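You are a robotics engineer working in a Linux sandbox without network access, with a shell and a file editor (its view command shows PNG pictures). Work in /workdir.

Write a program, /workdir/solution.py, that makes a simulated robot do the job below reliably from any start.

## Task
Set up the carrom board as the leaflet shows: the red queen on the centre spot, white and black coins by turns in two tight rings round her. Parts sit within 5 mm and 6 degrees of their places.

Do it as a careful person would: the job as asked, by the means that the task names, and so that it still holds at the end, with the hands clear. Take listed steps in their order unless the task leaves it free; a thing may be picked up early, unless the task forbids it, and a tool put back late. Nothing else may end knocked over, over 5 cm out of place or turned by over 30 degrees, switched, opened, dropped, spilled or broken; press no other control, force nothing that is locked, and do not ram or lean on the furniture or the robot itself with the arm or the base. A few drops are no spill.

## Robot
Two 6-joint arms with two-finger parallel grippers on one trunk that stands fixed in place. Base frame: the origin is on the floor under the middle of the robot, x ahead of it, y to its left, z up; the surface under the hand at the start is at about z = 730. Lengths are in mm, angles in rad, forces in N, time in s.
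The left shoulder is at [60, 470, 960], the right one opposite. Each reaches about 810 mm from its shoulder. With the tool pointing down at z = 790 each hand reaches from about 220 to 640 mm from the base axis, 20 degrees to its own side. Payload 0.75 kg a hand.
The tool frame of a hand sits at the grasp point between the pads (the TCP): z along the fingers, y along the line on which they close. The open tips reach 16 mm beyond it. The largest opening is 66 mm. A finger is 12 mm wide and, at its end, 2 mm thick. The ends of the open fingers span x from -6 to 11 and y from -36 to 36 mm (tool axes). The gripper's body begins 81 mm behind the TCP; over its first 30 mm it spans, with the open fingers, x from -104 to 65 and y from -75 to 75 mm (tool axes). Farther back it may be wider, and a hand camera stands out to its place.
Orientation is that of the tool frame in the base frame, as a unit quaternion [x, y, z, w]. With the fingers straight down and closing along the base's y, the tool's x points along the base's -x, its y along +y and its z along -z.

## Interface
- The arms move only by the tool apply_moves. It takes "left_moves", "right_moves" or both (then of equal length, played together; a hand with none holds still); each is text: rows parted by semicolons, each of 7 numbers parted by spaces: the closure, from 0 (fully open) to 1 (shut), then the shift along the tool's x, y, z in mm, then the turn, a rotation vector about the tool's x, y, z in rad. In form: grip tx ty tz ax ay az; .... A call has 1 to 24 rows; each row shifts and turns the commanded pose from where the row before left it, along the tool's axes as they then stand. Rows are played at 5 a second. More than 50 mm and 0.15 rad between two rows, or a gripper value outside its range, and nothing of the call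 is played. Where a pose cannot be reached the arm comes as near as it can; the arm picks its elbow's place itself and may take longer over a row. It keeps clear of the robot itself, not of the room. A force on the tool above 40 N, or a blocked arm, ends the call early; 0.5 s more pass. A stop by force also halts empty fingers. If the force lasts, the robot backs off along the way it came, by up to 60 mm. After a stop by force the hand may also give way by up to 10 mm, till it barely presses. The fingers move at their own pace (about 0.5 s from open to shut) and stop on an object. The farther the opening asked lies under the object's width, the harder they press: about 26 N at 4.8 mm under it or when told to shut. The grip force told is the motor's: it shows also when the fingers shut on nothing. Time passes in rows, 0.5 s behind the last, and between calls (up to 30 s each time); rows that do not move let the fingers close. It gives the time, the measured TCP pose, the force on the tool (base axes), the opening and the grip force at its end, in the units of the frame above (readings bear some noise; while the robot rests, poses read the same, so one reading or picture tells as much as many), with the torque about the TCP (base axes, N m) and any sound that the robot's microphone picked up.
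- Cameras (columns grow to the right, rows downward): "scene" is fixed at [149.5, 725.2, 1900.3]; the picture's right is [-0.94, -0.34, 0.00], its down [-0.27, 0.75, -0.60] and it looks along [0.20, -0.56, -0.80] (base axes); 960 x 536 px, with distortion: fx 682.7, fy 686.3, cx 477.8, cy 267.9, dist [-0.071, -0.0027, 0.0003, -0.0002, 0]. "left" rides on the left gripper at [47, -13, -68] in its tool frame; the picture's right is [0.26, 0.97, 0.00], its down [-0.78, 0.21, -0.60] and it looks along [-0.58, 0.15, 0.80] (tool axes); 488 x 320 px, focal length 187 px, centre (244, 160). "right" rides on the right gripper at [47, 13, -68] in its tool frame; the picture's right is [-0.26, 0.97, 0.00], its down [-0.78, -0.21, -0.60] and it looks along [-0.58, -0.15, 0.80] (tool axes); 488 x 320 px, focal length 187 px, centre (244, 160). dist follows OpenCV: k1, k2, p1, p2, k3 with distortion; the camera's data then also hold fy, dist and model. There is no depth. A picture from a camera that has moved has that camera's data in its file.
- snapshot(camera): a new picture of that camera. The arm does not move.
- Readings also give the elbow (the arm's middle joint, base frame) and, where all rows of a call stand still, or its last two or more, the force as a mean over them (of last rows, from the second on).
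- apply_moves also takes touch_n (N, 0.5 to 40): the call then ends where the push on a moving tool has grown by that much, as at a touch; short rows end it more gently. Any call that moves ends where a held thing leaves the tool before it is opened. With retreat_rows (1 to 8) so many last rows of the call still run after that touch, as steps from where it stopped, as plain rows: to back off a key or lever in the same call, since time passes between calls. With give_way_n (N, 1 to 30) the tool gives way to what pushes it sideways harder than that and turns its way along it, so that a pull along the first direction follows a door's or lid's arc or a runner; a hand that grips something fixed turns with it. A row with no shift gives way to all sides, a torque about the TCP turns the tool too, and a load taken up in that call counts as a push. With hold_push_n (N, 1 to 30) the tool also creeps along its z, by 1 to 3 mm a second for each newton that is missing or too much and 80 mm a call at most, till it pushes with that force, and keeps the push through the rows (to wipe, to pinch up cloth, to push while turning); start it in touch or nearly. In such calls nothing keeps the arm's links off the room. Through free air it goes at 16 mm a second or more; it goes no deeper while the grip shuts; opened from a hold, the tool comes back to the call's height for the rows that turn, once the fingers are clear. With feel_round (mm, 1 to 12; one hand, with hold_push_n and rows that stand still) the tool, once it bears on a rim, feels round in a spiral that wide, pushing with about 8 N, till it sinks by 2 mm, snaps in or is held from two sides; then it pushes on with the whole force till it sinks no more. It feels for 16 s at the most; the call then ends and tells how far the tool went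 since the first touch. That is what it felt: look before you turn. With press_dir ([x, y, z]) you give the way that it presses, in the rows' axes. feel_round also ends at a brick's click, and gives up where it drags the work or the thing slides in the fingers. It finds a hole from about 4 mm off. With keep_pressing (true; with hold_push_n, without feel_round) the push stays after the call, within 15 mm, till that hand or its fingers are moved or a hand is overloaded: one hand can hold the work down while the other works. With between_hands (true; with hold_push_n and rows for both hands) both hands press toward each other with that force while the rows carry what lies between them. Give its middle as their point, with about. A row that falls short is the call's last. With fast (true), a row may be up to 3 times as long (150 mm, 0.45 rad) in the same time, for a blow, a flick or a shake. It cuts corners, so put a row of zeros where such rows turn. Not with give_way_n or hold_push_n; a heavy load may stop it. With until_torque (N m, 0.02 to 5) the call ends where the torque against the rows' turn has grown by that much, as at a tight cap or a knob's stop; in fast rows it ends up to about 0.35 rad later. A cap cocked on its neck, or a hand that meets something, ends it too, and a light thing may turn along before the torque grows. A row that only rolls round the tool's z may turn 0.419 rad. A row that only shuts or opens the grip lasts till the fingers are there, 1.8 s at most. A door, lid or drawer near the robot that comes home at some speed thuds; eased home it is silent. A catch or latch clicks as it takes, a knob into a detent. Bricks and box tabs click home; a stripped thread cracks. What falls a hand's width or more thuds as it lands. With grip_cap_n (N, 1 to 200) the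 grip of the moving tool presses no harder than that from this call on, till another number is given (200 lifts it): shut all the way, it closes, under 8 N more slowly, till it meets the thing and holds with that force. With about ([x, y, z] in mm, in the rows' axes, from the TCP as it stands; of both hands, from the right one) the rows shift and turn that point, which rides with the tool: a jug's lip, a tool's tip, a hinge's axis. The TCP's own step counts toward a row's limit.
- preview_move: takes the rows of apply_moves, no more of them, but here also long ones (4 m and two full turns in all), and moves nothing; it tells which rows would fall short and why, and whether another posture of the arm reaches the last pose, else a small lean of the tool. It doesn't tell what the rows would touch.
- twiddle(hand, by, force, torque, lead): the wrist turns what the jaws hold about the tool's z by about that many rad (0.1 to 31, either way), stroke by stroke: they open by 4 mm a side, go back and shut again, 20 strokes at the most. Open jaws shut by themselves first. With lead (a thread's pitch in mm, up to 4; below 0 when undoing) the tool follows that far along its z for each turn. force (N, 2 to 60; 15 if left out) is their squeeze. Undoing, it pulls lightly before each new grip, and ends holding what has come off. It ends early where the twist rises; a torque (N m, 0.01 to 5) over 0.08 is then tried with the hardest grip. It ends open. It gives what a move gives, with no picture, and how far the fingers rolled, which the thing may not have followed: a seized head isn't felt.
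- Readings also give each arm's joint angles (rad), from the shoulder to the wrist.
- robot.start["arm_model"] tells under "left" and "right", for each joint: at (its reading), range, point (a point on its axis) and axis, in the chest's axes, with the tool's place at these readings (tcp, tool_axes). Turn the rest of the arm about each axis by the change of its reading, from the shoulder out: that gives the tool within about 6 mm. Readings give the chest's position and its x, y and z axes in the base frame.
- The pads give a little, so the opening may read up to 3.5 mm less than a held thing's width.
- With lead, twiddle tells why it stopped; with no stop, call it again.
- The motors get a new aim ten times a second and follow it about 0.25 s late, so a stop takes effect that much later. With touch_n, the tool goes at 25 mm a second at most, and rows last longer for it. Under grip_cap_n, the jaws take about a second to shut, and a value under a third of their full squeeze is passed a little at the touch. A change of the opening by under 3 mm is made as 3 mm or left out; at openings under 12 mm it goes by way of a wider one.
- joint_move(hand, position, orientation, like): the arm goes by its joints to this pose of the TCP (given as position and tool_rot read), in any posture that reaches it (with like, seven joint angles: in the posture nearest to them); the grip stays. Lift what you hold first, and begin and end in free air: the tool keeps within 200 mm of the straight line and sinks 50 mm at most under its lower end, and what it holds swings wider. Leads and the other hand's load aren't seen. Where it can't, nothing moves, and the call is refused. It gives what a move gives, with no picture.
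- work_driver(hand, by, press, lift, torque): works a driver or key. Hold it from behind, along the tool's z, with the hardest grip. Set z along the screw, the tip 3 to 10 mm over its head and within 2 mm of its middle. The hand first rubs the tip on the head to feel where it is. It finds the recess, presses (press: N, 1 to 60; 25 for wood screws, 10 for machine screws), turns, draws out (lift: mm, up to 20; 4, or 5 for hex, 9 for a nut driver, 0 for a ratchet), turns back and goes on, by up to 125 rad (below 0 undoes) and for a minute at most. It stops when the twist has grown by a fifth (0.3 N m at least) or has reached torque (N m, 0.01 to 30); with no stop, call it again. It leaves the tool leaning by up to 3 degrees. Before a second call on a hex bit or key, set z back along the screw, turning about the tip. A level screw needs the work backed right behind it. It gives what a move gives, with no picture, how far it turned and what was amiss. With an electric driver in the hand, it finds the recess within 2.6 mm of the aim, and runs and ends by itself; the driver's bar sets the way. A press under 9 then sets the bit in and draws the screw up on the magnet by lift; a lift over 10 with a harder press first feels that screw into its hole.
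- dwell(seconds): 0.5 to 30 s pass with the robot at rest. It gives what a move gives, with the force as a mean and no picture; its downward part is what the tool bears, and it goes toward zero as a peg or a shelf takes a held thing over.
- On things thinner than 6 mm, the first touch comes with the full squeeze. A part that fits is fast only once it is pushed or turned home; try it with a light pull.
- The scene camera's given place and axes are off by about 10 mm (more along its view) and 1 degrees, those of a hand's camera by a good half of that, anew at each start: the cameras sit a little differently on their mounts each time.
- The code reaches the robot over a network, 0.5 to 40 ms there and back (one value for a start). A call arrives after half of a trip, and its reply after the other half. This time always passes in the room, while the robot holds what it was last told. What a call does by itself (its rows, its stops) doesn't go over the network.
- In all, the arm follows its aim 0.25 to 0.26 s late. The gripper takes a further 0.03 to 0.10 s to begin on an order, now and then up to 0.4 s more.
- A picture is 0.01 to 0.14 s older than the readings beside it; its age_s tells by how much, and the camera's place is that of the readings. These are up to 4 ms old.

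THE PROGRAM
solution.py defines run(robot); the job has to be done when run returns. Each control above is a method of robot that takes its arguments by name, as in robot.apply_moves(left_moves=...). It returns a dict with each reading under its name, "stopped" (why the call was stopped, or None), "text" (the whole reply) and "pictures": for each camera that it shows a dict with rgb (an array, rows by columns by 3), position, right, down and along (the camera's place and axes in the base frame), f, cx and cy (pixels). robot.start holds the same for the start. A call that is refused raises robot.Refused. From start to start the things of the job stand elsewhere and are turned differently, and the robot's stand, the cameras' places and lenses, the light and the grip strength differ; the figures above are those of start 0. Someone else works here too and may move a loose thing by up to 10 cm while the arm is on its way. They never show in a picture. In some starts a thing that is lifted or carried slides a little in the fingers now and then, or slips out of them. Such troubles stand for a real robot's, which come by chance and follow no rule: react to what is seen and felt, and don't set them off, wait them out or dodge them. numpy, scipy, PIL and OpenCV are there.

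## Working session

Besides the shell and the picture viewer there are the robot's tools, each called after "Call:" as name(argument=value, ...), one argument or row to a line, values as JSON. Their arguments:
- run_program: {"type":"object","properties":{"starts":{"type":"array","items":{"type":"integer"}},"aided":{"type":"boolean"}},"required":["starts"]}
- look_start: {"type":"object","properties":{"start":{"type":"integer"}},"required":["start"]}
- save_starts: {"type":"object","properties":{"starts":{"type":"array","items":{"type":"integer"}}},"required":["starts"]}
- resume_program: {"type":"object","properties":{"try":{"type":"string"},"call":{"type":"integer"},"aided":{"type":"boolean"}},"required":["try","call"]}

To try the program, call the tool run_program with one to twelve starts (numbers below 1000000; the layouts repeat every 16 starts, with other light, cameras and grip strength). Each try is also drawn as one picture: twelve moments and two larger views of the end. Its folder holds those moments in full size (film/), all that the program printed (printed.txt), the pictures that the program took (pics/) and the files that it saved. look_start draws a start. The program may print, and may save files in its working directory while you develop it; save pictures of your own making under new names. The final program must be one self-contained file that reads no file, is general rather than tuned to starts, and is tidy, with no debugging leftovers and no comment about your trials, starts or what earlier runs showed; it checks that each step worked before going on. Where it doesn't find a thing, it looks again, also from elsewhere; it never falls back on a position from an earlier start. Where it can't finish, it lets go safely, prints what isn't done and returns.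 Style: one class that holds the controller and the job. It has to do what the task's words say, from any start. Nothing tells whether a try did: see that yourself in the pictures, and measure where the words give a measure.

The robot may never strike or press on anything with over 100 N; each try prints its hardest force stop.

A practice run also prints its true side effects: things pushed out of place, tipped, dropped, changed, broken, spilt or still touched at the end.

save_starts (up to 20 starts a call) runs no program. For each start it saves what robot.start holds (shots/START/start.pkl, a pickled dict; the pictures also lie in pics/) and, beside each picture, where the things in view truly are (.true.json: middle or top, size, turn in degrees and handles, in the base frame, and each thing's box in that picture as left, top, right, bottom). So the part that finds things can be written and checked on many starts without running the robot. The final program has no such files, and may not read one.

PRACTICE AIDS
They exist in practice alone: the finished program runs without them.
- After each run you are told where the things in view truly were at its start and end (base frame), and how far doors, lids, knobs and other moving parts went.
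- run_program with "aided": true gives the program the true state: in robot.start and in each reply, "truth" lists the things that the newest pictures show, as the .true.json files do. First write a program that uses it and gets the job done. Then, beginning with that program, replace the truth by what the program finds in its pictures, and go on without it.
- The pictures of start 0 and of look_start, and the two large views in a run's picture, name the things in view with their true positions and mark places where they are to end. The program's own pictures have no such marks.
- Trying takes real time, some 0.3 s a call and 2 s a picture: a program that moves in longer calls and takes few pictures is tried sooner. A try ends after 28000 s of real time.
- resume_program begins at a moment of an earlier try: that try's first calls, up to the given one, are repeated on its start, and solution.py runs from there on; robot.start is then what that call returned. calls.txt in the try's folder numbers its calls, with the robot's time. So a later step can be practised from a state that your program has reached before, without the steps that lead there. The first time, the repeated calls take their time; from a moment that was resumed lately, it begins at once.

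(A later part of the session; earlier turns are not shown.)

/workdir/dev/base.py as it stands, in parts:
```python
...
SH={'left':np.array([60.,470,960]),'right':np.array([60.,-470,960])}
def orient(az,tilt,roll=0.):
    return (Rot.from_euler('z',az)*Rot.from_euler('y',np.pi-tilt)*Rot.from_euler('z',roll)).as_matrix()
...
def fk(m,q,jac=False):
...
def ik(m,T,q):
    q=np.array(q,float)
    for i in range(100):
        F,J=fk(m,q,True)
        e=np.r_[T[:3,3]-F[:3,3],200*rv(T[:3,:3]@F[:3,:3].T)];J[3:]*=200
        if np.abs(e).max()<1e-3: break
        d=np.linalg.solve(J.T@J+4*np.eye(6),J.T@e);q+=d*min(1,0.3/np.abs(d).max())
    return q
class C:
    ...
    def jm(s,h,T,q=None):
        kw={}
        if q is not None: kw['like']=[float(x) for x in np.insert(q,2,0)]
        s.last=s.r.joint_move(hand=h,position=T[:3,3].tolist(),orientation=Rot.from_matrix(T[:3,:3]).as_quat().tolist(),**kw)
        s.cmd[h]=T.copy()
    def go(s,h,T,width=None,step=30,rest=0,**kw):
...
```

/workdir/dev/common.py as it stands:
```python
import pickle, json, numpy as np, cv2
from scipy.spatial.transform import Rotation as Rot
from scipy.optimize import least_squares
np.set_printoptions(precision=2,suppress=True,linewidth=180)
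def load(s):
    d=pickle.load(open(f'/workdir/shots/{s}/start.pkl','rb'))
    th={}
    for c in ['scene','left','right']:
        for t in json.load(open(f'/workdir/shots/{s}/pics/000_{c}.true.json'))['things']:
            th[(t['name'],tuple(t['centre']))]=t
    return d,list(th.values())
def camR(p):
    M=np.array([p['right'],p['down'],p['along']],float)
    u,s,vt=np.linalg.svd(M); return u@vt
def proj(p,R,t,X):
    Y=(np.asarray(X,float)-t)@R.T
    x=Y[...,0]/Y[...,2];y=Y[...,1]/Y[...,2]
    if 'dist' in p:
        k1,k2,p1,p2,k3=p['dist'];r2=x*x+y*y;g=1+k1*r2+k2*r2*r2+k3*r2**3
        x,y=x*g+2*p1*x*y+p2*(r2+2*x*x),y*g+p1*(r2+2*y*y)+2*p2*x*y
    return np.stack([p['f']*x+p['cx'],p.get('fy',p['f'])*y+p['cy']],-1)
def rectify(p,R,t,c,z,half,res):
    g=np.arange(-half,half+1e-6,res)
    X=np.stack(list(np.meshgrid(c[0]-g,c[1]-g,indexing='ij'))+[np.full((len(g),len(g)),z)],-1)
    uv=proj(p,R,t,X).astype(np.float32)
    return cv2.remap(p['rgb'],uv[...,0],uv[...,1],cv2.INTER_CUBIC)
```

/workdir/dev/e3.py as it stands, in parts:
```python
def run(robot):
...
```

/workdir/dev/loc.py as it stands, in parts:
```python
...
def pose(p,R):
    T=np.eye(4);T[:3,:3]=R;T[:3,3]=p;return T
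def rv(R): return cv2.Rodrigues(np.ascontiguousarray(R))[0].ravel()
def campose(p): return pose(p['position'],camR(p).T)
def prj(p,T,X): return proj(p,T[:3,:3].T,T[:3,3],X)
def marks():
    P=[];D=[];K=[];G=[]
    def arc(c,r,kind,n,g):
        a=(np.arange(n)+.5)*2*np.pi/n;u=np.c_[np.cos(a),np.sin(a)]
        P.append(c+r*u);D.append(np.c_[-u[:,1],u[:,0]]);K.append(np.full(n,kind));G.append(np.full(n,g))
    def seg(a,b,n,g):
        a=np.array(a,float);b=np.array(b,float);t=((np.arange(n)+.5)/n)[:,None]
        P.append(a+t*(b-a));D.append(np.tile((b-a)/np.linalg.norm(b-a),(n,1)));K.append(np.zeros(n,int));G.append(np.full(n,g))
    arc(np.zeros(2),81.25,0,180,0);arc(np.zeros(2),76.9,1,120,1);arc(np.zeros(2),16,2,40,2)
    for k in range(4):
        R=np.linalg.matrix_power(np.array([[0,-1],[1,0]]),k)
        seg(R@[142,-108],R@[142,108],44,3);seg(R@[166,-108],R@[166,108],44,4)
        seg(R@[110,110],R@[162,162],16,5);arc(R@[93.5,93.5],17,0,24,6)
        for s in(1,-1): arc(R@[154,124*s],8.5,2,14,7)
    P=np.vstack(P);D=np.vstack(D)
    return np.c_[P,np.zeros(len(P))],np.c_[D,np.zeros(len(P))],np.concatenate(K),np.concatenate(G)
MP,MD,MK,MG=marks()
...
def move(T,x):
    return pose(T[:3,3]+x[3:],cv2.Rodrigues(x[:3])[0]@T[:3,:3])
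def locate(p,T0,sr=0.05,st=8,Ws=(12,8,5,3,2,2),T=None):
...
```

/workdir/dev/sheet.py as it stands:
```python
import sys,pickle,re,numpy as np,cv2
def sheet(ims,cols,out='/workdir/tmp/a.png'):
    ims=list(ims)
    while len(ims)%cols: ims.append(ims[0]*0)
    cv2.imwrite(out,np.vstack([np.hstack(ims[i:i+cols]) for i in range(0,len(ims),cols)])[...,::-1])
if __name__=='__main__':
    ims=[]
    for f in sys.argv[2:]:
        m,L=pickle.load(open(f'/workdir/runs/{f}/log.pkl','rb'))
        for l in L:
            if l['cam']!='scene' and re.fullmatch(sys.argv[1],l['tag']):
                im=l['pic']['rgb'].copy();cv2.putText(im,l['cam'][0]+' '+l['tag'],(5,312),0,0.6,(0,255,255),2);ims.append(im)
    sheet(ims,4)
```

View /workdir/tmp/a.png

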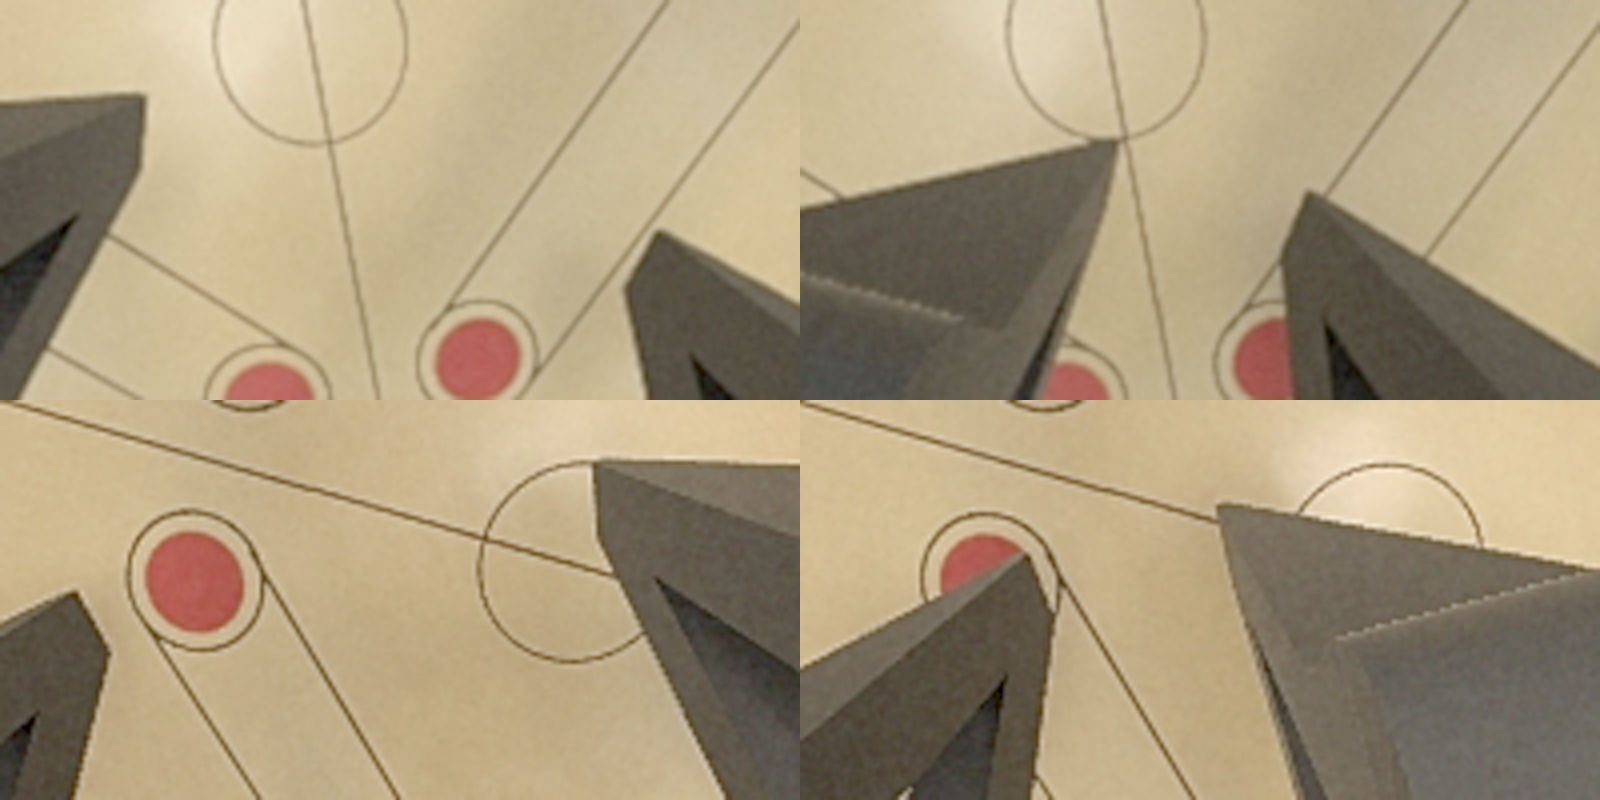

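```bash
cd /workdir/dev; cat > t8.py <<'EOF'
from loc import *
import loc,base
def corner(p,near,sg):
    x0,y0=int(near[0])-45,int(near[1])-40
    g=p['rgb'][y0:y0+90,x0:x0+90,0].astype(np.float32)
    a=cv2.resize(cv2.GaussianBlur(g,(0,0),0.6),None,fx=4,fy=4,interpolation=cv2.INTER_CUBIC)
    lo,hi=np.percentile(a,[5,75])
    m=cv2.morphologyEx((a<lo+0.45*(hi-lo)).astype(np.uint8),cv2.MORPH_OPEN,cv2.getStructuringElement(cv2.MORPH_ELLIPSE,(11,11)))
    n,lab=cv2.connectedComponents(m)
    side=lab[:,0] if sg>0 else lab[:,-1]
    k=np.bincount(side[side>0]).argmax()
    c=max(cv2.findContours((lab==k).astype(np.uint8),cv2.RETR_EXTERNAL,cv2.CHAIN_APPROX_NONE)[0],key=len)[:,0].astype(float)
    i=np.argmax(c@[0.6*sg,-0.8]);c=np.roll(c,-i,0)
    A=[];b=[]
    for s in(c[12:48],c[-48:-12]):
        mu=s.mean(0);nn=np.linalg.svd(s-mu)[2][1];A.append(nn);b.append(nn@mu)
    u=np.linalg.solve(A,b)
    return (u+.5)/4-.5+[x0,y0]
def Cn(h):
    s=1 if h=='right' else -1
    M=np.array([[-0.26*s,0.97,0],[-0.78,-0.21*s,-0.6],[-0.577,-0.152*s,0.803]]);u,_,vt=np.linalg.svd(M)
    return pose([47,12.5*s,-67.2],(u@vt).T)
if __name__=='__main__':
  for run in('005_start6','005_start1'):
    m,L=pickle.load(open(f'../runs/{run}/log.pkl','rb'))
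    for h in('left','right'):
        obs=[]
        Cs=[np.linalg.inv(pose(l['last'][h+'_position'],Rot.from_quat(l['last'][h+'_tool_rot']).as_matrix()))@campose(l['pic']) for l in L if l['cam']==h]
        C=pose(np.mean([c[:3,3] for c in Cs],0),Rot.from_matrix([c[:3,:3] for c in Cs]).mean().as_matrix())
        for l in L:
            if l['cam']==h and l['tag'].startswith('cal'):
                w=l['last'][h+'_grip_width'];p=l['pic']
                for sg in(1,-1):
                    obs.append((w,sg,corner(p,prj(p,C,[5,-sg*w/2,16]),sg)))
        f=lambda x:np.concatenate([prj(p,move(C,np.r_[0,0,x[4],x[:3]]),[5,-sg*(w/2+x[3]),16])-u for w,sg,u in obs])
        s=least_squares(f,np.zeros(5));print(run,h,C[:3,3],C[:3,:3].T.round(3).ravel()*100,'\n  ',s.x[:4],np.degrees(s.x[4]),s.fun,[o[0] for o in obs])
        C2=move(C,np.r_[0,0,s.x[4],s.x[:3]])
  rows=pickle.load(open('../tmp/touch.pkl','rb'))
  A=[];b=[]
  for tilt in(5,15,25,33,40):
    R=[r for r in rows if r[0]==f'touch{tilt}']
    z=np.array([r[2][2,3] for r in R]);k=np.flatnonzero(z<z[-1]+0.9)[0]+1
    T=R[k][2]@np.linalg.inv(C2)
    print(tilt,'true tilt',np.degrees(np.arccos(-T[2,2])).round(1),'y slope',np.degrees(np.arcsin(T[2,1])).round(1),'TCP z',T[2,3].round(2),'corners',[(T@[x,y,16,1])[2].round(2) for x in(-5,5) for y in(-15,15)])
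    A.append([T[2,0],T[2,2],1]);b.append(-T[2,3]+abs(T[2,1])*15)
  A=np.array(A);x=np.linalg.lstsq(A,b)[0];print(x,A@x-b);x=np.linalg.lstsq(A[:,:2],b)[0];print(x,A[:,:2]@x-b)
  # marks
  data=[]
  for run,b in(('004_start1',[538,-97,742]),('005_start1',[538,-97,742]),('005_start6',[590,-82,742])):
    m,L=pickle.load(open(f'../runs/{run}/log.pkl','rb'))
    for l in L[:3] if run[2]=='4' else [l for l in L if l['tag'] in('relay860','cal66')]:
        if l['cam']=='scene': continue
        p=l['pic'];T0=np.linalg.inv(pose(b,np.eye(3)))@campose(p)
        T,info=locate(p,T0,Ws=(20,16,12,8,5,3,2,2));print(run,l['cam'],l['tag'],np.degrees(info['x'][:3]),info['x'][3:],info['inl'],info['tot'])
        if info['inl']>150: data.append((p,T,info))
  N=np.c_[MD[:,1],-MD[:,0],0*MD[:,0]]
  def pts(g):
    P=MP+N*np.r_[g[:5],0,g[5],g[6]][MG][:,None]*np.where(np.isin(MG,(3,4)),1,1)[:,None]
    P=P+(MG==6)[:,None]*np.sign(MP)*g[7]
    big=np.abs(MP[:,0])>np.abs(MP[:,1])
    P=P+(MG==7)[:,None]*np.sign(MP)*np.where(big[:,None],[g[8],0,0],[0,g[8],0])
    return P
  def f(x):
    P=pts(x[:9]);return np.concatenate([((prj(p,move(T,x[9+6*k:15+6*k]),P[I['i']])-I['u'])*I['n']).sum(1) for k,(p,T,I) in enumerate(data)]+[x[8:9]*100])
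  s=least_squares(f,np.zeros(9+6*len(data)),loss='cauchy',f_scale=0.25,x_scale=np.r_[np.ones(9),np.tile([.01]*3+[1]*3,len(data))]);print(s.x[:9],np.median(np.abs(s.fun)))
EOF
python3 t8.py
```

```text
005_start6 left [ 46.74 -12.77 -68.28] [ 25.5  96.7   0.1 -77.5  20.5 -59.7 -57.8  15.1  80.2] 
   [-1.2  -7.39  0.56  0.54] -0.569330403103631 [ 0.22 -1.23  0.05 -0.03  0.25 -0.25  0.02 -0.44 -0.72  2.51  0.19 -0.56] [65.9, 65.9, 43.9, 43.9, 24.1, 24.1]
005_start6 right [ 46.6   11.74 -67.37] [-25.7  96.6   0.1 -77.6 -20.6 -59.6 -57.6 -15.4  80.3] 
   [-9.67  5.52 -0.81 -1.46] 2.016685168294566 [ 4.13  2.06 -0.21 -0.98 -7.47 -4.9   0.96  0.65  3.12  1.96 -0.54  1.2 ] [65.9, 65.9, 43.9, 43.9, 24.1, 24.1]
005_start1 left [ 48.46 -11.92 -67.75] [ 25.6  96.7   0.1 -77.6  20.5 -59.6 -57.7  15.2  80.3] 
   [-6.33 -3.68 -3.33  0.43] -1.1160695024836254 [-0.09 -0.53 -0.14 -0.21  0.17 -0.3   0.01 -0.34 -0.18  1.25  0.23  0.12] [66.0, 66.0, 43.9, 43.9, 24.1, 24.1]
005_start1 right [ 46.88  14.17 -67.29] [-25.6  96.7  -0.1 -77.6 -20.6 -59.7 -57.7 -15.2  80.3] 
   [-9.43  1.58 -3.77 -0.29] -0.14818284193748316 [-0.13  0.01 -0.19 -0.47 -0.07  0.22 -0.16  0.14  0.08 -0.63  0.46  0.74] [66.0, 66.0, 43.9, 43.9, 24.1, 24.1]
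5 true tilt 2.5 y slope 1.1 TCP z 17.45 corners [np.float64(0.98), np.float64(1.56), np.float64(1.37), np.float64(1.96)]
15 true tilt 12.6 y slope 0.9 TCP z 18.16 corners [np.float64(1.22), np.float64(1.69), np.float64(3.4), np.float64(3.87)]
25 true tilt 22.8 y slope 0.2 TCP z 18.16 corners [np.float64(1.41), np.float64(1.53), np.float64(5.3), np.float64(5.41)]
33 true tilt 31.0 y slope -0.3 TCP z 17.83 corners [np.float64(1.63), np.float64(1.45), np.float64(6.78), np.float64(6.6)]
40 true tilt 38.3 y slope -0.5 TCP z 17.21 corners [np.float64(1.68), np.float64(1.43), np.float64(7.88), np.float64(7.63)]
[-6.9  18.97  2.08] [ 0.01 -0.02  0.01  0.   -0.  ]
[-6.16 16.98] [-0.05  0.02  0.06  0.02 -0.06]
004_start1 right jm [-2.25  0.32  0.54] [-2.97 -2.06 -4.14] 587 786
004_start1 right start [-2.07  0.37  0.78] [-3.89 -1.86 -3.98] 383 628
004_start1 right j0 [-2.07  0.36  0.8 ] [-3.88 -1.44 -4.12] 362 605
005_start1 left relay860 [-1.69  1.46  3.44] [10.67 10.8   2.03] 242 268
005_start1 left cal66 [-1.67  1.38  3.69] [11.79 11.26  2.6 ] 151 183
005_start1 right relay860 [-2.34 -0.45  0.21] [-0.41 -3.6  -3.67] 342 582
005_start1 right cal66 [-2.27 -0.74  0.53] [-2.12 -3.06 -3.57] 205 374
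005_start6 left relay860 [ 1.05 -2.41 -0.04] [ 6.26 -6.29 -3.22] 262 286
005_start6 left cal66 [ 0.99 -2.31 -0.24] [ 6.11 -6.46 -2.85] 177 208
005_start6 right relay860 [-2.72 -1.84 -3.54] [-3.58 15.52  1.1 ] 112 564
005_start6 right cal66 [-0.5  -0.62 -4.24] [ 3.26 -1.82  0.03] 77 343
[ 0.11  0.14 -0.5  -0.03  0.08 -0.37 -0.05  0.39 -0.  ] 0.08614463380879098
```

```bash
cd /workdir/dev; sed -i 's/81.25,0,180/81.35,0,180/; s/76.9,1,120/77.0,1,120/; s/np.zeros(2),16,2,40/np.zeros(2),15.5,2,40/; s/\[93.5,93.5\],17,/[93.9,93.9],16.65,/' loc.py; cat > t9.py <<'EOF'
from loc import *
import base
from sheet import sheet
data=[]
for run in('004_start1','005_start1'):
    m,L=pickle.load(open(f'../runs/{run}/log.pkl','rb'));m=m['right']
    B=pose([538,-97,742],np.eye(3));Bi=np.linalg.inv(B);E=np.eye(4)
    for k,l in enumerate(L):
        if l['cam']!='right' or (run[2]=='4' and k>1 and k%12) or l['tag'] in('tray775','tray800'): continue
        if l['tag'].startswith('touch') and l['cmd']['right'][2,3]!=775: continue
        p=l['pic'];T0=Bi@campose(p)
        T,info=locate(p,T0,T=T0@E,Ws=(16,12,8,5,3,2,2))
        if info['inl']<100: print('few',l['tag'],info['inl']);continue
        E=np.linalg.inv(T0)@T
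        q=np.array(l['last']['right_joint angles'])[base.IDX]
        Tr=pose(l['last']['right_position'],Rot.from_quat(l['last']['right_tool_rot']).as_matrix())
        data.append((l['tag'],q,B@T,campose(p),Tr))
Cs=[np.linalg.inv(base.fk(m,d[1]))@d[3] for d in data];print('C from q',np.mean([c[:3,3] for c in Cs],0),np.std([c[:3,3] for c in Cs],0))
Cs2=[np.linalg.inv(d[4])@d[3] for d in data];print('C from pose',np.mean([c[:3,3] for c in Cs2],0),np.std([c[:3,3] for c in Cs2],0))
C=pose(np.mean([c[:3,3] for c in Cs],0),Rot.from_matrix([c[:3,:3] for c in Cs]).mean().as_matrix())
for name,get in(('q',lambda d:d[1]),('pose',lambda d:base.ik(m,d[4],d[1])),('cam',lambda d:base.ik(m,d[3]@np.linalg.inv(C),d[1]))):
    Q=[get(d) for d in data]
    def f(x):
        r=[]
        for q,d in zip(Q,data):
            T=base.fk(m,q+x[:6])@move(C,np.r_[x[6:9],np.array([-9.43,1.58,-3.77])+x[9:12]])
            r+=[T[:3,3]-d[2][:3,3]-[0,0,x[12]],200*rv(T[:3,:3]@d[2][:3,:3].T)]
        return np.concatenate(r+[x[:6]/0.05,x[6:9]/0.01,x[9:12]/1,x[12:]/5])
    s=least_squares(f,np.zeros(13));e=s.fun[:-13].reshape(-1,6)
    print(name,np.degrees(s.x[:9]),s.x[9:],'rms',np.sqrt((e**2).mean(0)))
for d,x in zip(data,e):
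    if d[0][0]!='j':print(d[0],x)
ims=[]
for run,tag,cam,box in(('005_start1','tray775','left',(110,0)),('005_start1','tray775','right',(120,0)),('005_start6','tray775','left',(70,0)),('005_start6','tray775','right',(90,0))):
    m,L=pickle.load(open(f'../runs/{run}/log.pkl','rb'))
    p=[l for l in L if l['tag']==tag and l['cam']==cam][0]['pic']
    ims.append(cv2.resize(p['rgb'][0:150,box[0]:box[0]+210],None,fx=3,fy=3,interpolation=cv2.INTER_CUBIC))
sheet(ims,2)
EOF
python3 t9.py
```

```text
few park 74
few tray900 55
few tray850 47
C from q [ 46.89  14.2  -67.45] [0.32 0.28 0.27]
C from pose [ 46.93  14.24 -67.31] [0.2  0.15 0.16]
q [ 0.88  1.37 -1.58 -2.87  0.32  1.91  0.54 -0.95  0.09] [ 1.36  0.52  0.24 -2.78] rms [0.39 0.38 0.53 0.25 0.29 0.18]
pose [ 0.87  1.45 -1.64 -2.8   0.32  1.84  0.51 -0.97  0.09] [ 1.36  0.48  0.2  -3.05] rms [0.29 0.32 0.51 0.29 0.3  0.18]
cam [ 0.86  1.39 -1.62 -2.75  0.36  1.79  0.47 -0.98  0.09] [ 1.34  0.45  0.09 -2.56] rms [0.37 0.25 0.49 0.21 0.33 0.12]
start [ 0.18  0.11 -0.49 -0.14 -0.21 -0.06]
relay860 [-0.78  0.31  1.14  0.32 -0.22  0.12]
cal66 [-0.82  0.06  0.44  0.22  0.08  0.04]
cal44 [-0.04 -0.04  0.6   0.16  1.11 -0.06]
cal24 [-0.46  0.12  0.58  0.08  0.61  0.01]
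touch5 [-0.9  -0.34  0.96  0.28  0.28 -0.02]
touch15 [-0.28  0.16  0.63  0.33  0.27 -0.02]
touch25 [-0.22  0.26  0.36  0.49  0.34 -0.05]
touch33 [-0.36  0.47  0.08  0.16 -0.25  0.24]
touch40 [-0.08  0.34 -0.04  0.2  -0.34  0.33]
```

View /workdir/tmp/a.png

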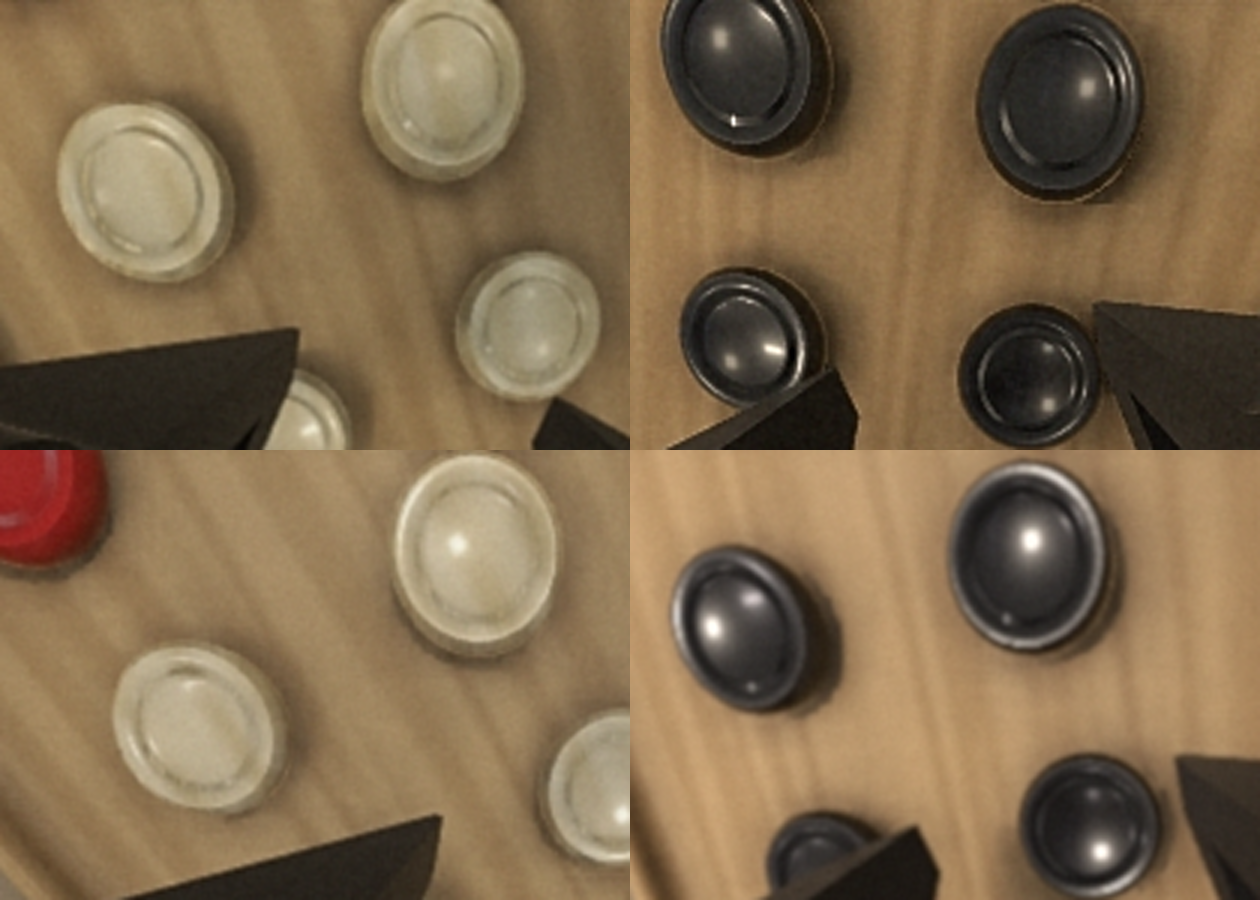

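```bash
cd /workdir/dev; cat > e4.py <<'EOF'
def run(robot):
    c=C(robot);S={'left':-1,'right':1};rng=np.random.default_rng(1);out=[]
    def P(h,p,tilt,d=0.35):
        az=np.arctan2(p[1]-SH[h][1],p[0]-60)
        return pose(p,orient(az+S[h]*d,np.radians(tilt),np.pi))
    def qof(h,T): return ik(c.m[h],T,[0.3,0.3,1.5,0.2,1.0,2.6])
    for h in SH:
        T=P(h,[420,-S[h]*400,950],15);c.jm(h,T,qof(h,T))
    for h in SH:
        for k in range(24):
            r=rng.uniform(340,730);a=rng.uniform(0,0.7)*S[h]
            tilt=max(rng.uniform(10,28),np.degrees(np.arcsin(max(0,r-585)/200)))
            T=P(h,SH[h]+[r*np.cos(a),r*np.sin(a),rng.uniform(-115,-90)],tilt);q=qof(h,T)
            c.go(h,T,step=45)
            for i in range(2):
                d=rng.choice([-1,1],6)*[.02,.06,.04,.04,.04,.04] if i==0 else -d
                if i==0: d[1]=-.07
                q0=c.q(h);q=q+d
                c.go(h,fk(c.m[h],q),step=15,rest=1)
                out.append((h,q.copy(),q0,c.q(h),d.copy(),fk(c.m[h],c.q(h),True)[1][2]))
        c.go(h,P(h,[420,-S[h]*400,950],15))
    pickle.dump(out,open('fr.pkl','wb'))
EOF
cat base.py e4.py > ../solution.py
```

```text
(no output)
```

Call:
run_program(
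  starts=[1,9],
)

```text
start 1: the program ran to its end; ended at 221 s after 148 calls; force stops 2, the hardest at 40 N; side effects: none; picture: runs/006_start1/film.png
truly, at the start (base frame, mm): carrom board middle [538.0, -97.0, 744.0], turned -90.0 degrees; red queen middle [538.0, 304.0, 740.0], turned -8.0 degrees; white carrom coin middle [330.0, 268.0, 740.0], turned -8.0 degrees; white carrom coin middle [381.0, 265.0, 740.0], turned -8.0 degrees; white carrom coin middle [433.0, 257.0, 740.0], turned -8.0 degrees; white carrom coin middle [480.0, 253.0, 740.0], turned -8.0 degrees; white carrom coin middle [533.0, 243.0, 740.0], turned -8.0 degrees; white carrom coin middle [339.0, 328.0, 740.0], turned -8.0 degrees; white carrom coin middle [391.0, 322.0, 740.0], turned -8.0 degrees; white carrom coin middle [438.0, 314.0, 740.0], turned -8.0 degrees; white carrom coin middle [490.0, 310.0, 740.0], turned -8.0 degrees; black carrom coin middle [326.0, -494.0, 740.0], turned -5.0 degrees; black carrom coin middle [380.0, -496.0, 740.0], turned -5.0 degrees; black carrom coin middle [430.0, -499.0, 740.0], turned -5.0 degrees; black carrom coin middle [478.0, -501.0, 740.0], turned -5.0 degrees; black carrom coin middle [528.0, -507.0, 740.0], turned -5.0 degrees
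truly, at the end (base frame, mm): carrom board middle [538.0, -97.0, 744.0], turned -90.0 degrees; red queen middle [538.0, 304.0, 740.0], turned -8.0 degrees; white carrom coin middle [330.0, 268.0, 740.0], turned -8.0 degrees; white carrom coin middle [381.0, 265.0, 740.0], turned -8.0 degrees; white carrom coin middle [433.0, 257.0, 740.0], turned -8.0 degrees; white carrom coin middle [480.0, 253.0, 740.0], turned -8.0 degrees; white carrom coin middle [533.0, 243.0, 740.0], turned -8.0 degrees; white carrom coin middle [339.0, 328.0, 740.0], turned -8.0 degrees; white carrom coin middle [391.0, 322.0, 740.0], turned -8.0 degrees; white carrom coin middle [490.0, 310.0, 740.0], turned -8.0 degrees; black carrom coin middle [326.0, -494.0, 740.0], turned -5.0 degrees; black carrom coin middle [380.0, -496.0, 740.0], turned -5.0 degrees; black carrom coin middle [430.0, -499.0, 740.0], turned -5.0 degrees; black carrom coin middle [478.0, -501.0, 740.0], turned -5.0 degrees; black carrom coin middle [528.0, -507.0, 740.0], turned -5.0 degrees; black carrom coin middle [334.0, -436.0, 740.0], turned -5.0 degrees
left cmd [641.5  96.8 892. ] meas [637.5  96.3 847.3] rot [2.28 2.32 0.24] F [-28.3, 16.2, 1.0] w 66.0 0.0 stopped in row 4 (left hand): the force on the tool passed its limit at 40 N (the readings are from after the stop); the commanded pose is now the measured one clk 53.5
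left cmd [712.  153.2 918.7] meas [704.  158.3 822. ] rot [2.76 5.44 0.6 ] F [-29.8, 10.4, 1.9] w 66.0 0.1 stopped in row 5 (left hand): the force on the tool passed its limit at 40 N (the readings are from after the stop); the commanded pose is now the measured one clk 106.7

start 9: the program ran to its end; ended at 218 s after 148 calls; force stops 0; side effects: none; picture: runs/006_start9/film.png
truly, at the start (base frame, mm): carrom board middle [638.0, -97.0, 744.0], turned -90.0 degrees; red queen middle [665.0, 313.0, 740.0], turned -12.0 degrees; white carrom coin middle [455.0, 295.0, 740.0], turned -12.0 degrees; white carrom coin middle [505.0, 288.0, 740.0], turned -12.0 degrees; white carrom coin middle [556.0, 275.0, 740.0], turned -12.0 degrees; white carrom coin middle [603.0, 267.0, 740.0], turned -12.0 degrees; white carrom coin middle [654.0, 253.0, 740.0], turned -12.0 degrees; white carrom coin middle [469.0, 355.0, 740.0], turned -12.0 degrees; white carrom coin middle [519.0, 343.0, 740.0], turned -12.0 degrees; white carrom coin middle [566.0, 332.0, 740.0], turned -12.0 degrees; white carrom coin middle [617.0, 324.0, 740.0], turned -12.0 degrees; black carrom coin middle [452.0, -516.0, 740.0], turned 8.0 degrees; black carrom coin middle [506.0, -506.0, 740.0], turned 8.0 degrees; black carrom coin middle [555.0, -498.0, 740.0], turned 8.0 degrees; black carrom coin middle [602.0, -489.0, 740.0], turned 8.0 degrees; black carrom coin middle [652.0, -484.0, 740.0], turned 8.0 degrees
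truly, at the end (base frame, mm): carrom board middle [638.0, -97.0, 744.0], turned -90.0 degrees; red queen middle [665.0, 313.0, 740.0], turned -12.0 degrees; white carrom coin middle [455.0, 295.0, 740.0], turned -12.0 degrees; white carrom coin middle [505.0, 288.0, 740.0], turned -12.0 degrees; white carrom coin middle [556.0, 275.0, 740.0], turned -12.0 degrees; white carrom coin middle [603.0, 267.0, 740.0], turned -12.0 degrees; white carrom coin middle [654.0, 253.0, 740.0], turned -12.0 degrees; white carrom coin middle [469.0, 355.0, 740.0], turned -12.0 degrees; white carrom coin middle [519.0, 343.0, 740.0], turned -12.0 degrees; white carrom coin middle [566.0, 332.0, 740.0], turned -12.0 degrees; white carrom coin middle [617.0, 324.0, 740.0], turned -12.0 degrees; black carrom coin middle [452.0, -516.0, 740.0], turned 8.0 degrees; black carrom coin middle [506.0, -506.0, 740.0], turned 8.0 degrees; black carrom coin middle [555.0, -498.0, 740.0], turned 8.0 degrees; black carrom coin middle [602.0, -489.0, 740.0], turned 8.0 degrees; black carrom coin middle [652.0, -484.0, 740.0], turned 8.0 degrees
```

```bash
cd /workdir/dev; cat > t10.py <<'EOF'
from loc import *
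import base
np.set_printoptions(precision=1,suppress=True,linewidth=200)
m=load(1)[0]['arm_model']
for run in('006_start1','006_start9'):
    D=pickle.load(open(f'../runs/{run}/fr.pkl','rb'))
    for h in('left','right'):
        R=[d for d in D if d[0]==h]
        qc,q0,q,d,g=[np.array([r[i] for r in R]) for i in range(1,6)]
        print(run,h,'elbow min',np.sort(q[:,2])[:8]*1000)
        for j in range(6):
            off=(qc-q)[:,j]*1000;mv=(q-q0)[:,j];ok=(np.abs(mv)>0.012)&(np.abs(off)<100);s=np.sign(mv)
            G=-g[:,j]/500*np.sign(-g[:,j].mean()) if j in(1,2) else 0*s
            A=np.c_[s*0+1,G,s,s*G][ok]
            x=least_squares(lambda x:A@x-off[ok],np.zeros(4),loss='soft_l1',f_scale=4).x
            e=off[ok]-A@x
            print('  j',j,ok.sum(),x,'rms+ %.1f rms- %.1f'%(e[s[ok]>0].std(),e[s[ok]<0].std()),'mean+ %.1f mean- %.1f'%(off[ok&(s>0)].mean(),off[ok&(s<0)].mean()),'g',g[:,j].mean().round())
for p,tilt in(([641.5,96.8,892],0),([712,153.2,918.7],0)):
    print(np.hypot(p[0]-60,p[1]-470))
D=pickle.load(open(f'../runs/006_start1/fr.pkl','rb'))
for i,r in enumerate(D[:48]):
    if np.abs(r[1]-r[3]).max()>0.09: print(i,r[1]*1000,r[2]*1000,r[3]*1000)
EOF
python3 t10.py | head -50
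```

```text
006_start1 left elbow min [511. 517. 545. 562. 569. 569. 572. 574.]
  j 0 35 [-9.2  0.2  1.3  0. ] rms+ 11.0 rms- 11.0 mean+ -8.3 mean- -13.6 g 0.0
  j 1 36 [-47.4  -2.5 -12.8  14.9] rms+ 31.5 rms- 24.3 mean+ -35.6 mean- -62.7 g -531.0
  j 2 43 [ -2.5 -14.3  35.7 -44.2] rms+ 15.6 rms- 16.2 mean+ -7.2 mean- -19.9 g -324.0
  j 3 48 [13.3 -0.5  3.   0. ] rms+ 13.6 rms- 16.2 mean+ 16.9 mean- 11.9 g 23.0
  j 4 48 [19.2  1.   3.7  0. ] rms+ 21.2 rms- 23.2 mean+ 24.1 mean- 18.9 g -60.0
  j 5 48 [-11.7   0.    0.6   0. ] rms+ 21.9 rms- 20.0 mean+ -16.0 mean- -17.6 g 0.0
006_start1 right elbow min [517. 527. 545. 559. 559. 567. 572. 583.]
  j 0 42 [-3.1  2.   2.3  0. ] rms+ 2.6 rms- 2.2 mean+ -0.6 mean- -5.4 g 0.0
  j 1 46 [-10.5 -17.7   8.7  11. ] rms+ 4.1 rms- 4.0 mean+ -8.6 mean- -48.9 g -530.0
  j 2 48 [ 16.8 -40.8  19.2 -23.2] rms+ 4.6 rms- 9.0 mean+ -5.0 mean- -15.3 g -332.0
  j 3 48 [2.8 3.8 3.3 0. ] rms+ 5.2 rms- 5.0 mean+ 6.3 mean- -0.5 g 26.0
  j 4 47 [-1.8  2.   3.4  0. ] rms+ 4.7 rms- 5.2 mean+ 1.9 mean- -4.9 g -64.0
  j 5 48 [0.7 0.  3.2 0. ] rms+ 5.3 rms- 6.0 mean+ 4.0 mean- -3.0 g 0.0
006_start9 left elbow min [515. 538. 557. 560. 564. 564. 574. 583.]
  j 0 47 [-0.3  0.   2.3  0. ] rms+ 2.2 rms- 2.1 mean+ 2.0 mean- -2.4 g 0.0
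  j 1 48 [ -2.9 -20.1   8.6  10.4] rms+ 2.9 rms- 3.3 mean+ -4.5 mean- -44.0 g -532.0
  j 2 43 [ 17.3 -39.6  21.8 -21.9] rms+ 5.6 rms- 7.2 mean+ -0.5 mean- -16.3 g -330.0
  j 3 48 [0.4 1.1 2.5 0. ] rms+ 4.1 rms- 3.8 mean+ 3.0 mean- -2.4 g 25.0
  j 4 48 [0.6 0.  2.6 0. ] rms+ 4.9 rms- 5.2 mean+ 3.3 mean- -2.2 g -61.0
  j 5 48 [1.4 0.  3.5 0. ] rms+ 5.7 rms- 5.4 mean+ 4.5 mean- -1.4 g 0.0
006_start9 right elbow min [508. 532. 532. 541. 553. 555. 559. 562.]
  j 0 43 [-0.9  0.   2.7  0. ] rms+ 1.5 rms- 2.1 mean+ 1.8 mean- -3.7 g 0.0
  j 1 46 [  5.2 -28.2   7.5  10.3] rms+ 3.1 rms- 3.1 mean+ -6.2 mean- -42.5 g -532.0
  j 2 46 [-7.3  5.   3.2  3.2] rms+ 6.8 rms- 5.5 mean+ 0.9 mean- -9.1 g -334.0
  j 3 48 [ 2.3 -1.2  1.3  0. ] rms+ 3.9 rms- 3.9 mean+ 3.8 mean- 0.8 g 27.0
  j 4 47 [-3.6  0.   4.4  0. ] rms+ 5.5 rms- 5.2 mean+ 0.7 mean- -7.9 g -66.0
  j 5 48 [-3.  -0.1  2.4  0. ] rms+ 5.2 rms- 4.5 mean+ -0.6 mean- -5.4 g -0.0
690.956214242263
724.8905020760033
26 [ 265.3  208.6 1991.9   56.6  708.7 2733.4] [ 265.  375. 1957.   66.  707. 2744.] [ 288.  300. 2004.   28.  665. 2782.]
28 [ 466.9  335.1 1732.2  295.2  588.1 2588.7] [ 461.  461. 1798.  234.  588. 2576.] [ 485.  436. 1749.  265.  553. 2620.]
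30 [ 323.1  323.  1662.3   80.5  789.8 2641.8] [ 365.  464. 1721.  101.  792. 2712.] [ 347.  415. 1686.   52.  763. 2686.]
32 [ 442.8  222.5 1956.6  286.5  472.1 2501.6] [ 483.  401. 1983.  284.  480. 2519.] [ 471.  325. 1972.  246.  435. 2557.]
34 [ 364.1  383.6 1638.   258.   665.4 2476.1] [ 368.  506. 1707.  272.  578. 2543.] [ 382.  480. 1662.  230.  625. 2512.]
38 [ 485.2  834.1  894.1  225.8  966.6 2712.8] [ 511.  969.  859.  168.  984. 2691.] [ 501.  942.  888.  202.  944. 2731.]
40 [ 311.4   88.4 2122.9  205.5  643.  2574.2] [ 319.  262. 2155.  133.  562. 2662.] [ 333.  185. 2142.  169.  600. 2623.]
42 [ 315.9  966.8  574.9   66.2 1352.  2785. ] [ 347. 1061.  614.   84. 1253. 2759.] [ 333. 1065.  597.   44. 1321. 2800.]
44 [ 487.4  124.2 2038.7  187.1  697.1 2597.8] [ 489.  314. 2059.  117.  621. 2684.] [ 511.  225. 2056.  166.  649. 2635.]
46 [ 379.7 1057.2  502.8  355.5  855.8 2578.1] [ 375. 1183.  572.  374.  775. 2548.] [ 382. 1176.  545.  353.  803. 2571.]
47 [ 359.7 1127.2  542.8  395.5  815.8 2538.1] [ 382. 1176.  545.  353.  803. 2571.] [ 365. 1223.  583.  387.  761. 2538.]
```

```bash
cd /workdir/dev; df -h /workdir | tail -1; du -sh ../runs; cat > t11.py <<'EOF'
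from loc import *
from sheet import sheet
from scipy.optimize import minimize
m,L=pickle.load(open('../runs/003_start1/log.pkl','rb')) if 0 else (None,None)
L=pickle.load(open('../runs/003_start1/log.pkl','rb'))
C=pose([46.88-9.43,14.17+1.58,-67.29-3.77],np.array([[-25.6,96.7,-.1],[-77.6,-20.6,-59.7],[-57.7,-15.2,80.3]]).T/100)
D=[(r['pictures'][cam],last['right_grip_width']) for tag,cam,r,last,cmd in L if tag in('z790t15','g0.3','g0.55','g1.0')]
def mask(p,w,parts):
    M=np.zeros((320,488),np.uint8)
    for s in(1,-1):
        for H in parts:
            P=np.array(H,float);P[:,1]=s*(P[:,1]+w/2)
            cv2.fillConvexPoly(M,cv2.convexHull(np.clip(prj(p,C,P),-3000,3000).round().astype(np.int32)),1)
    return M
def box(x0,x1,y0,y1,z): return [(x,y,z) for x in(x0,x1) for y in(y0,y1)]
parts=[box(-6,5.5,0,1,16.5)+box(-14,14,0,22,-30)+box(-20,12,0,34,-62),box(-14,18,0,30,-38)+box(-14,20,0,40,-62)]
ims=[]
for p,w in D:
    im=(255*(p['rgb']/255.)**0.5).astype(np.uint8)
    for k,H in enumerate(parts):
        cv2.drawContours(im,cv2.findContours(mask(p,w,[H]),cv2.RETR_LIST,1)[0],-1,(0,255,255*k),1)
    ims.append(im)
sheet(ims,2)
EOF
python3 t11.py
```

```text
/dev/vda        252G  1.7G   80G   3% /
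247M	../runs
```

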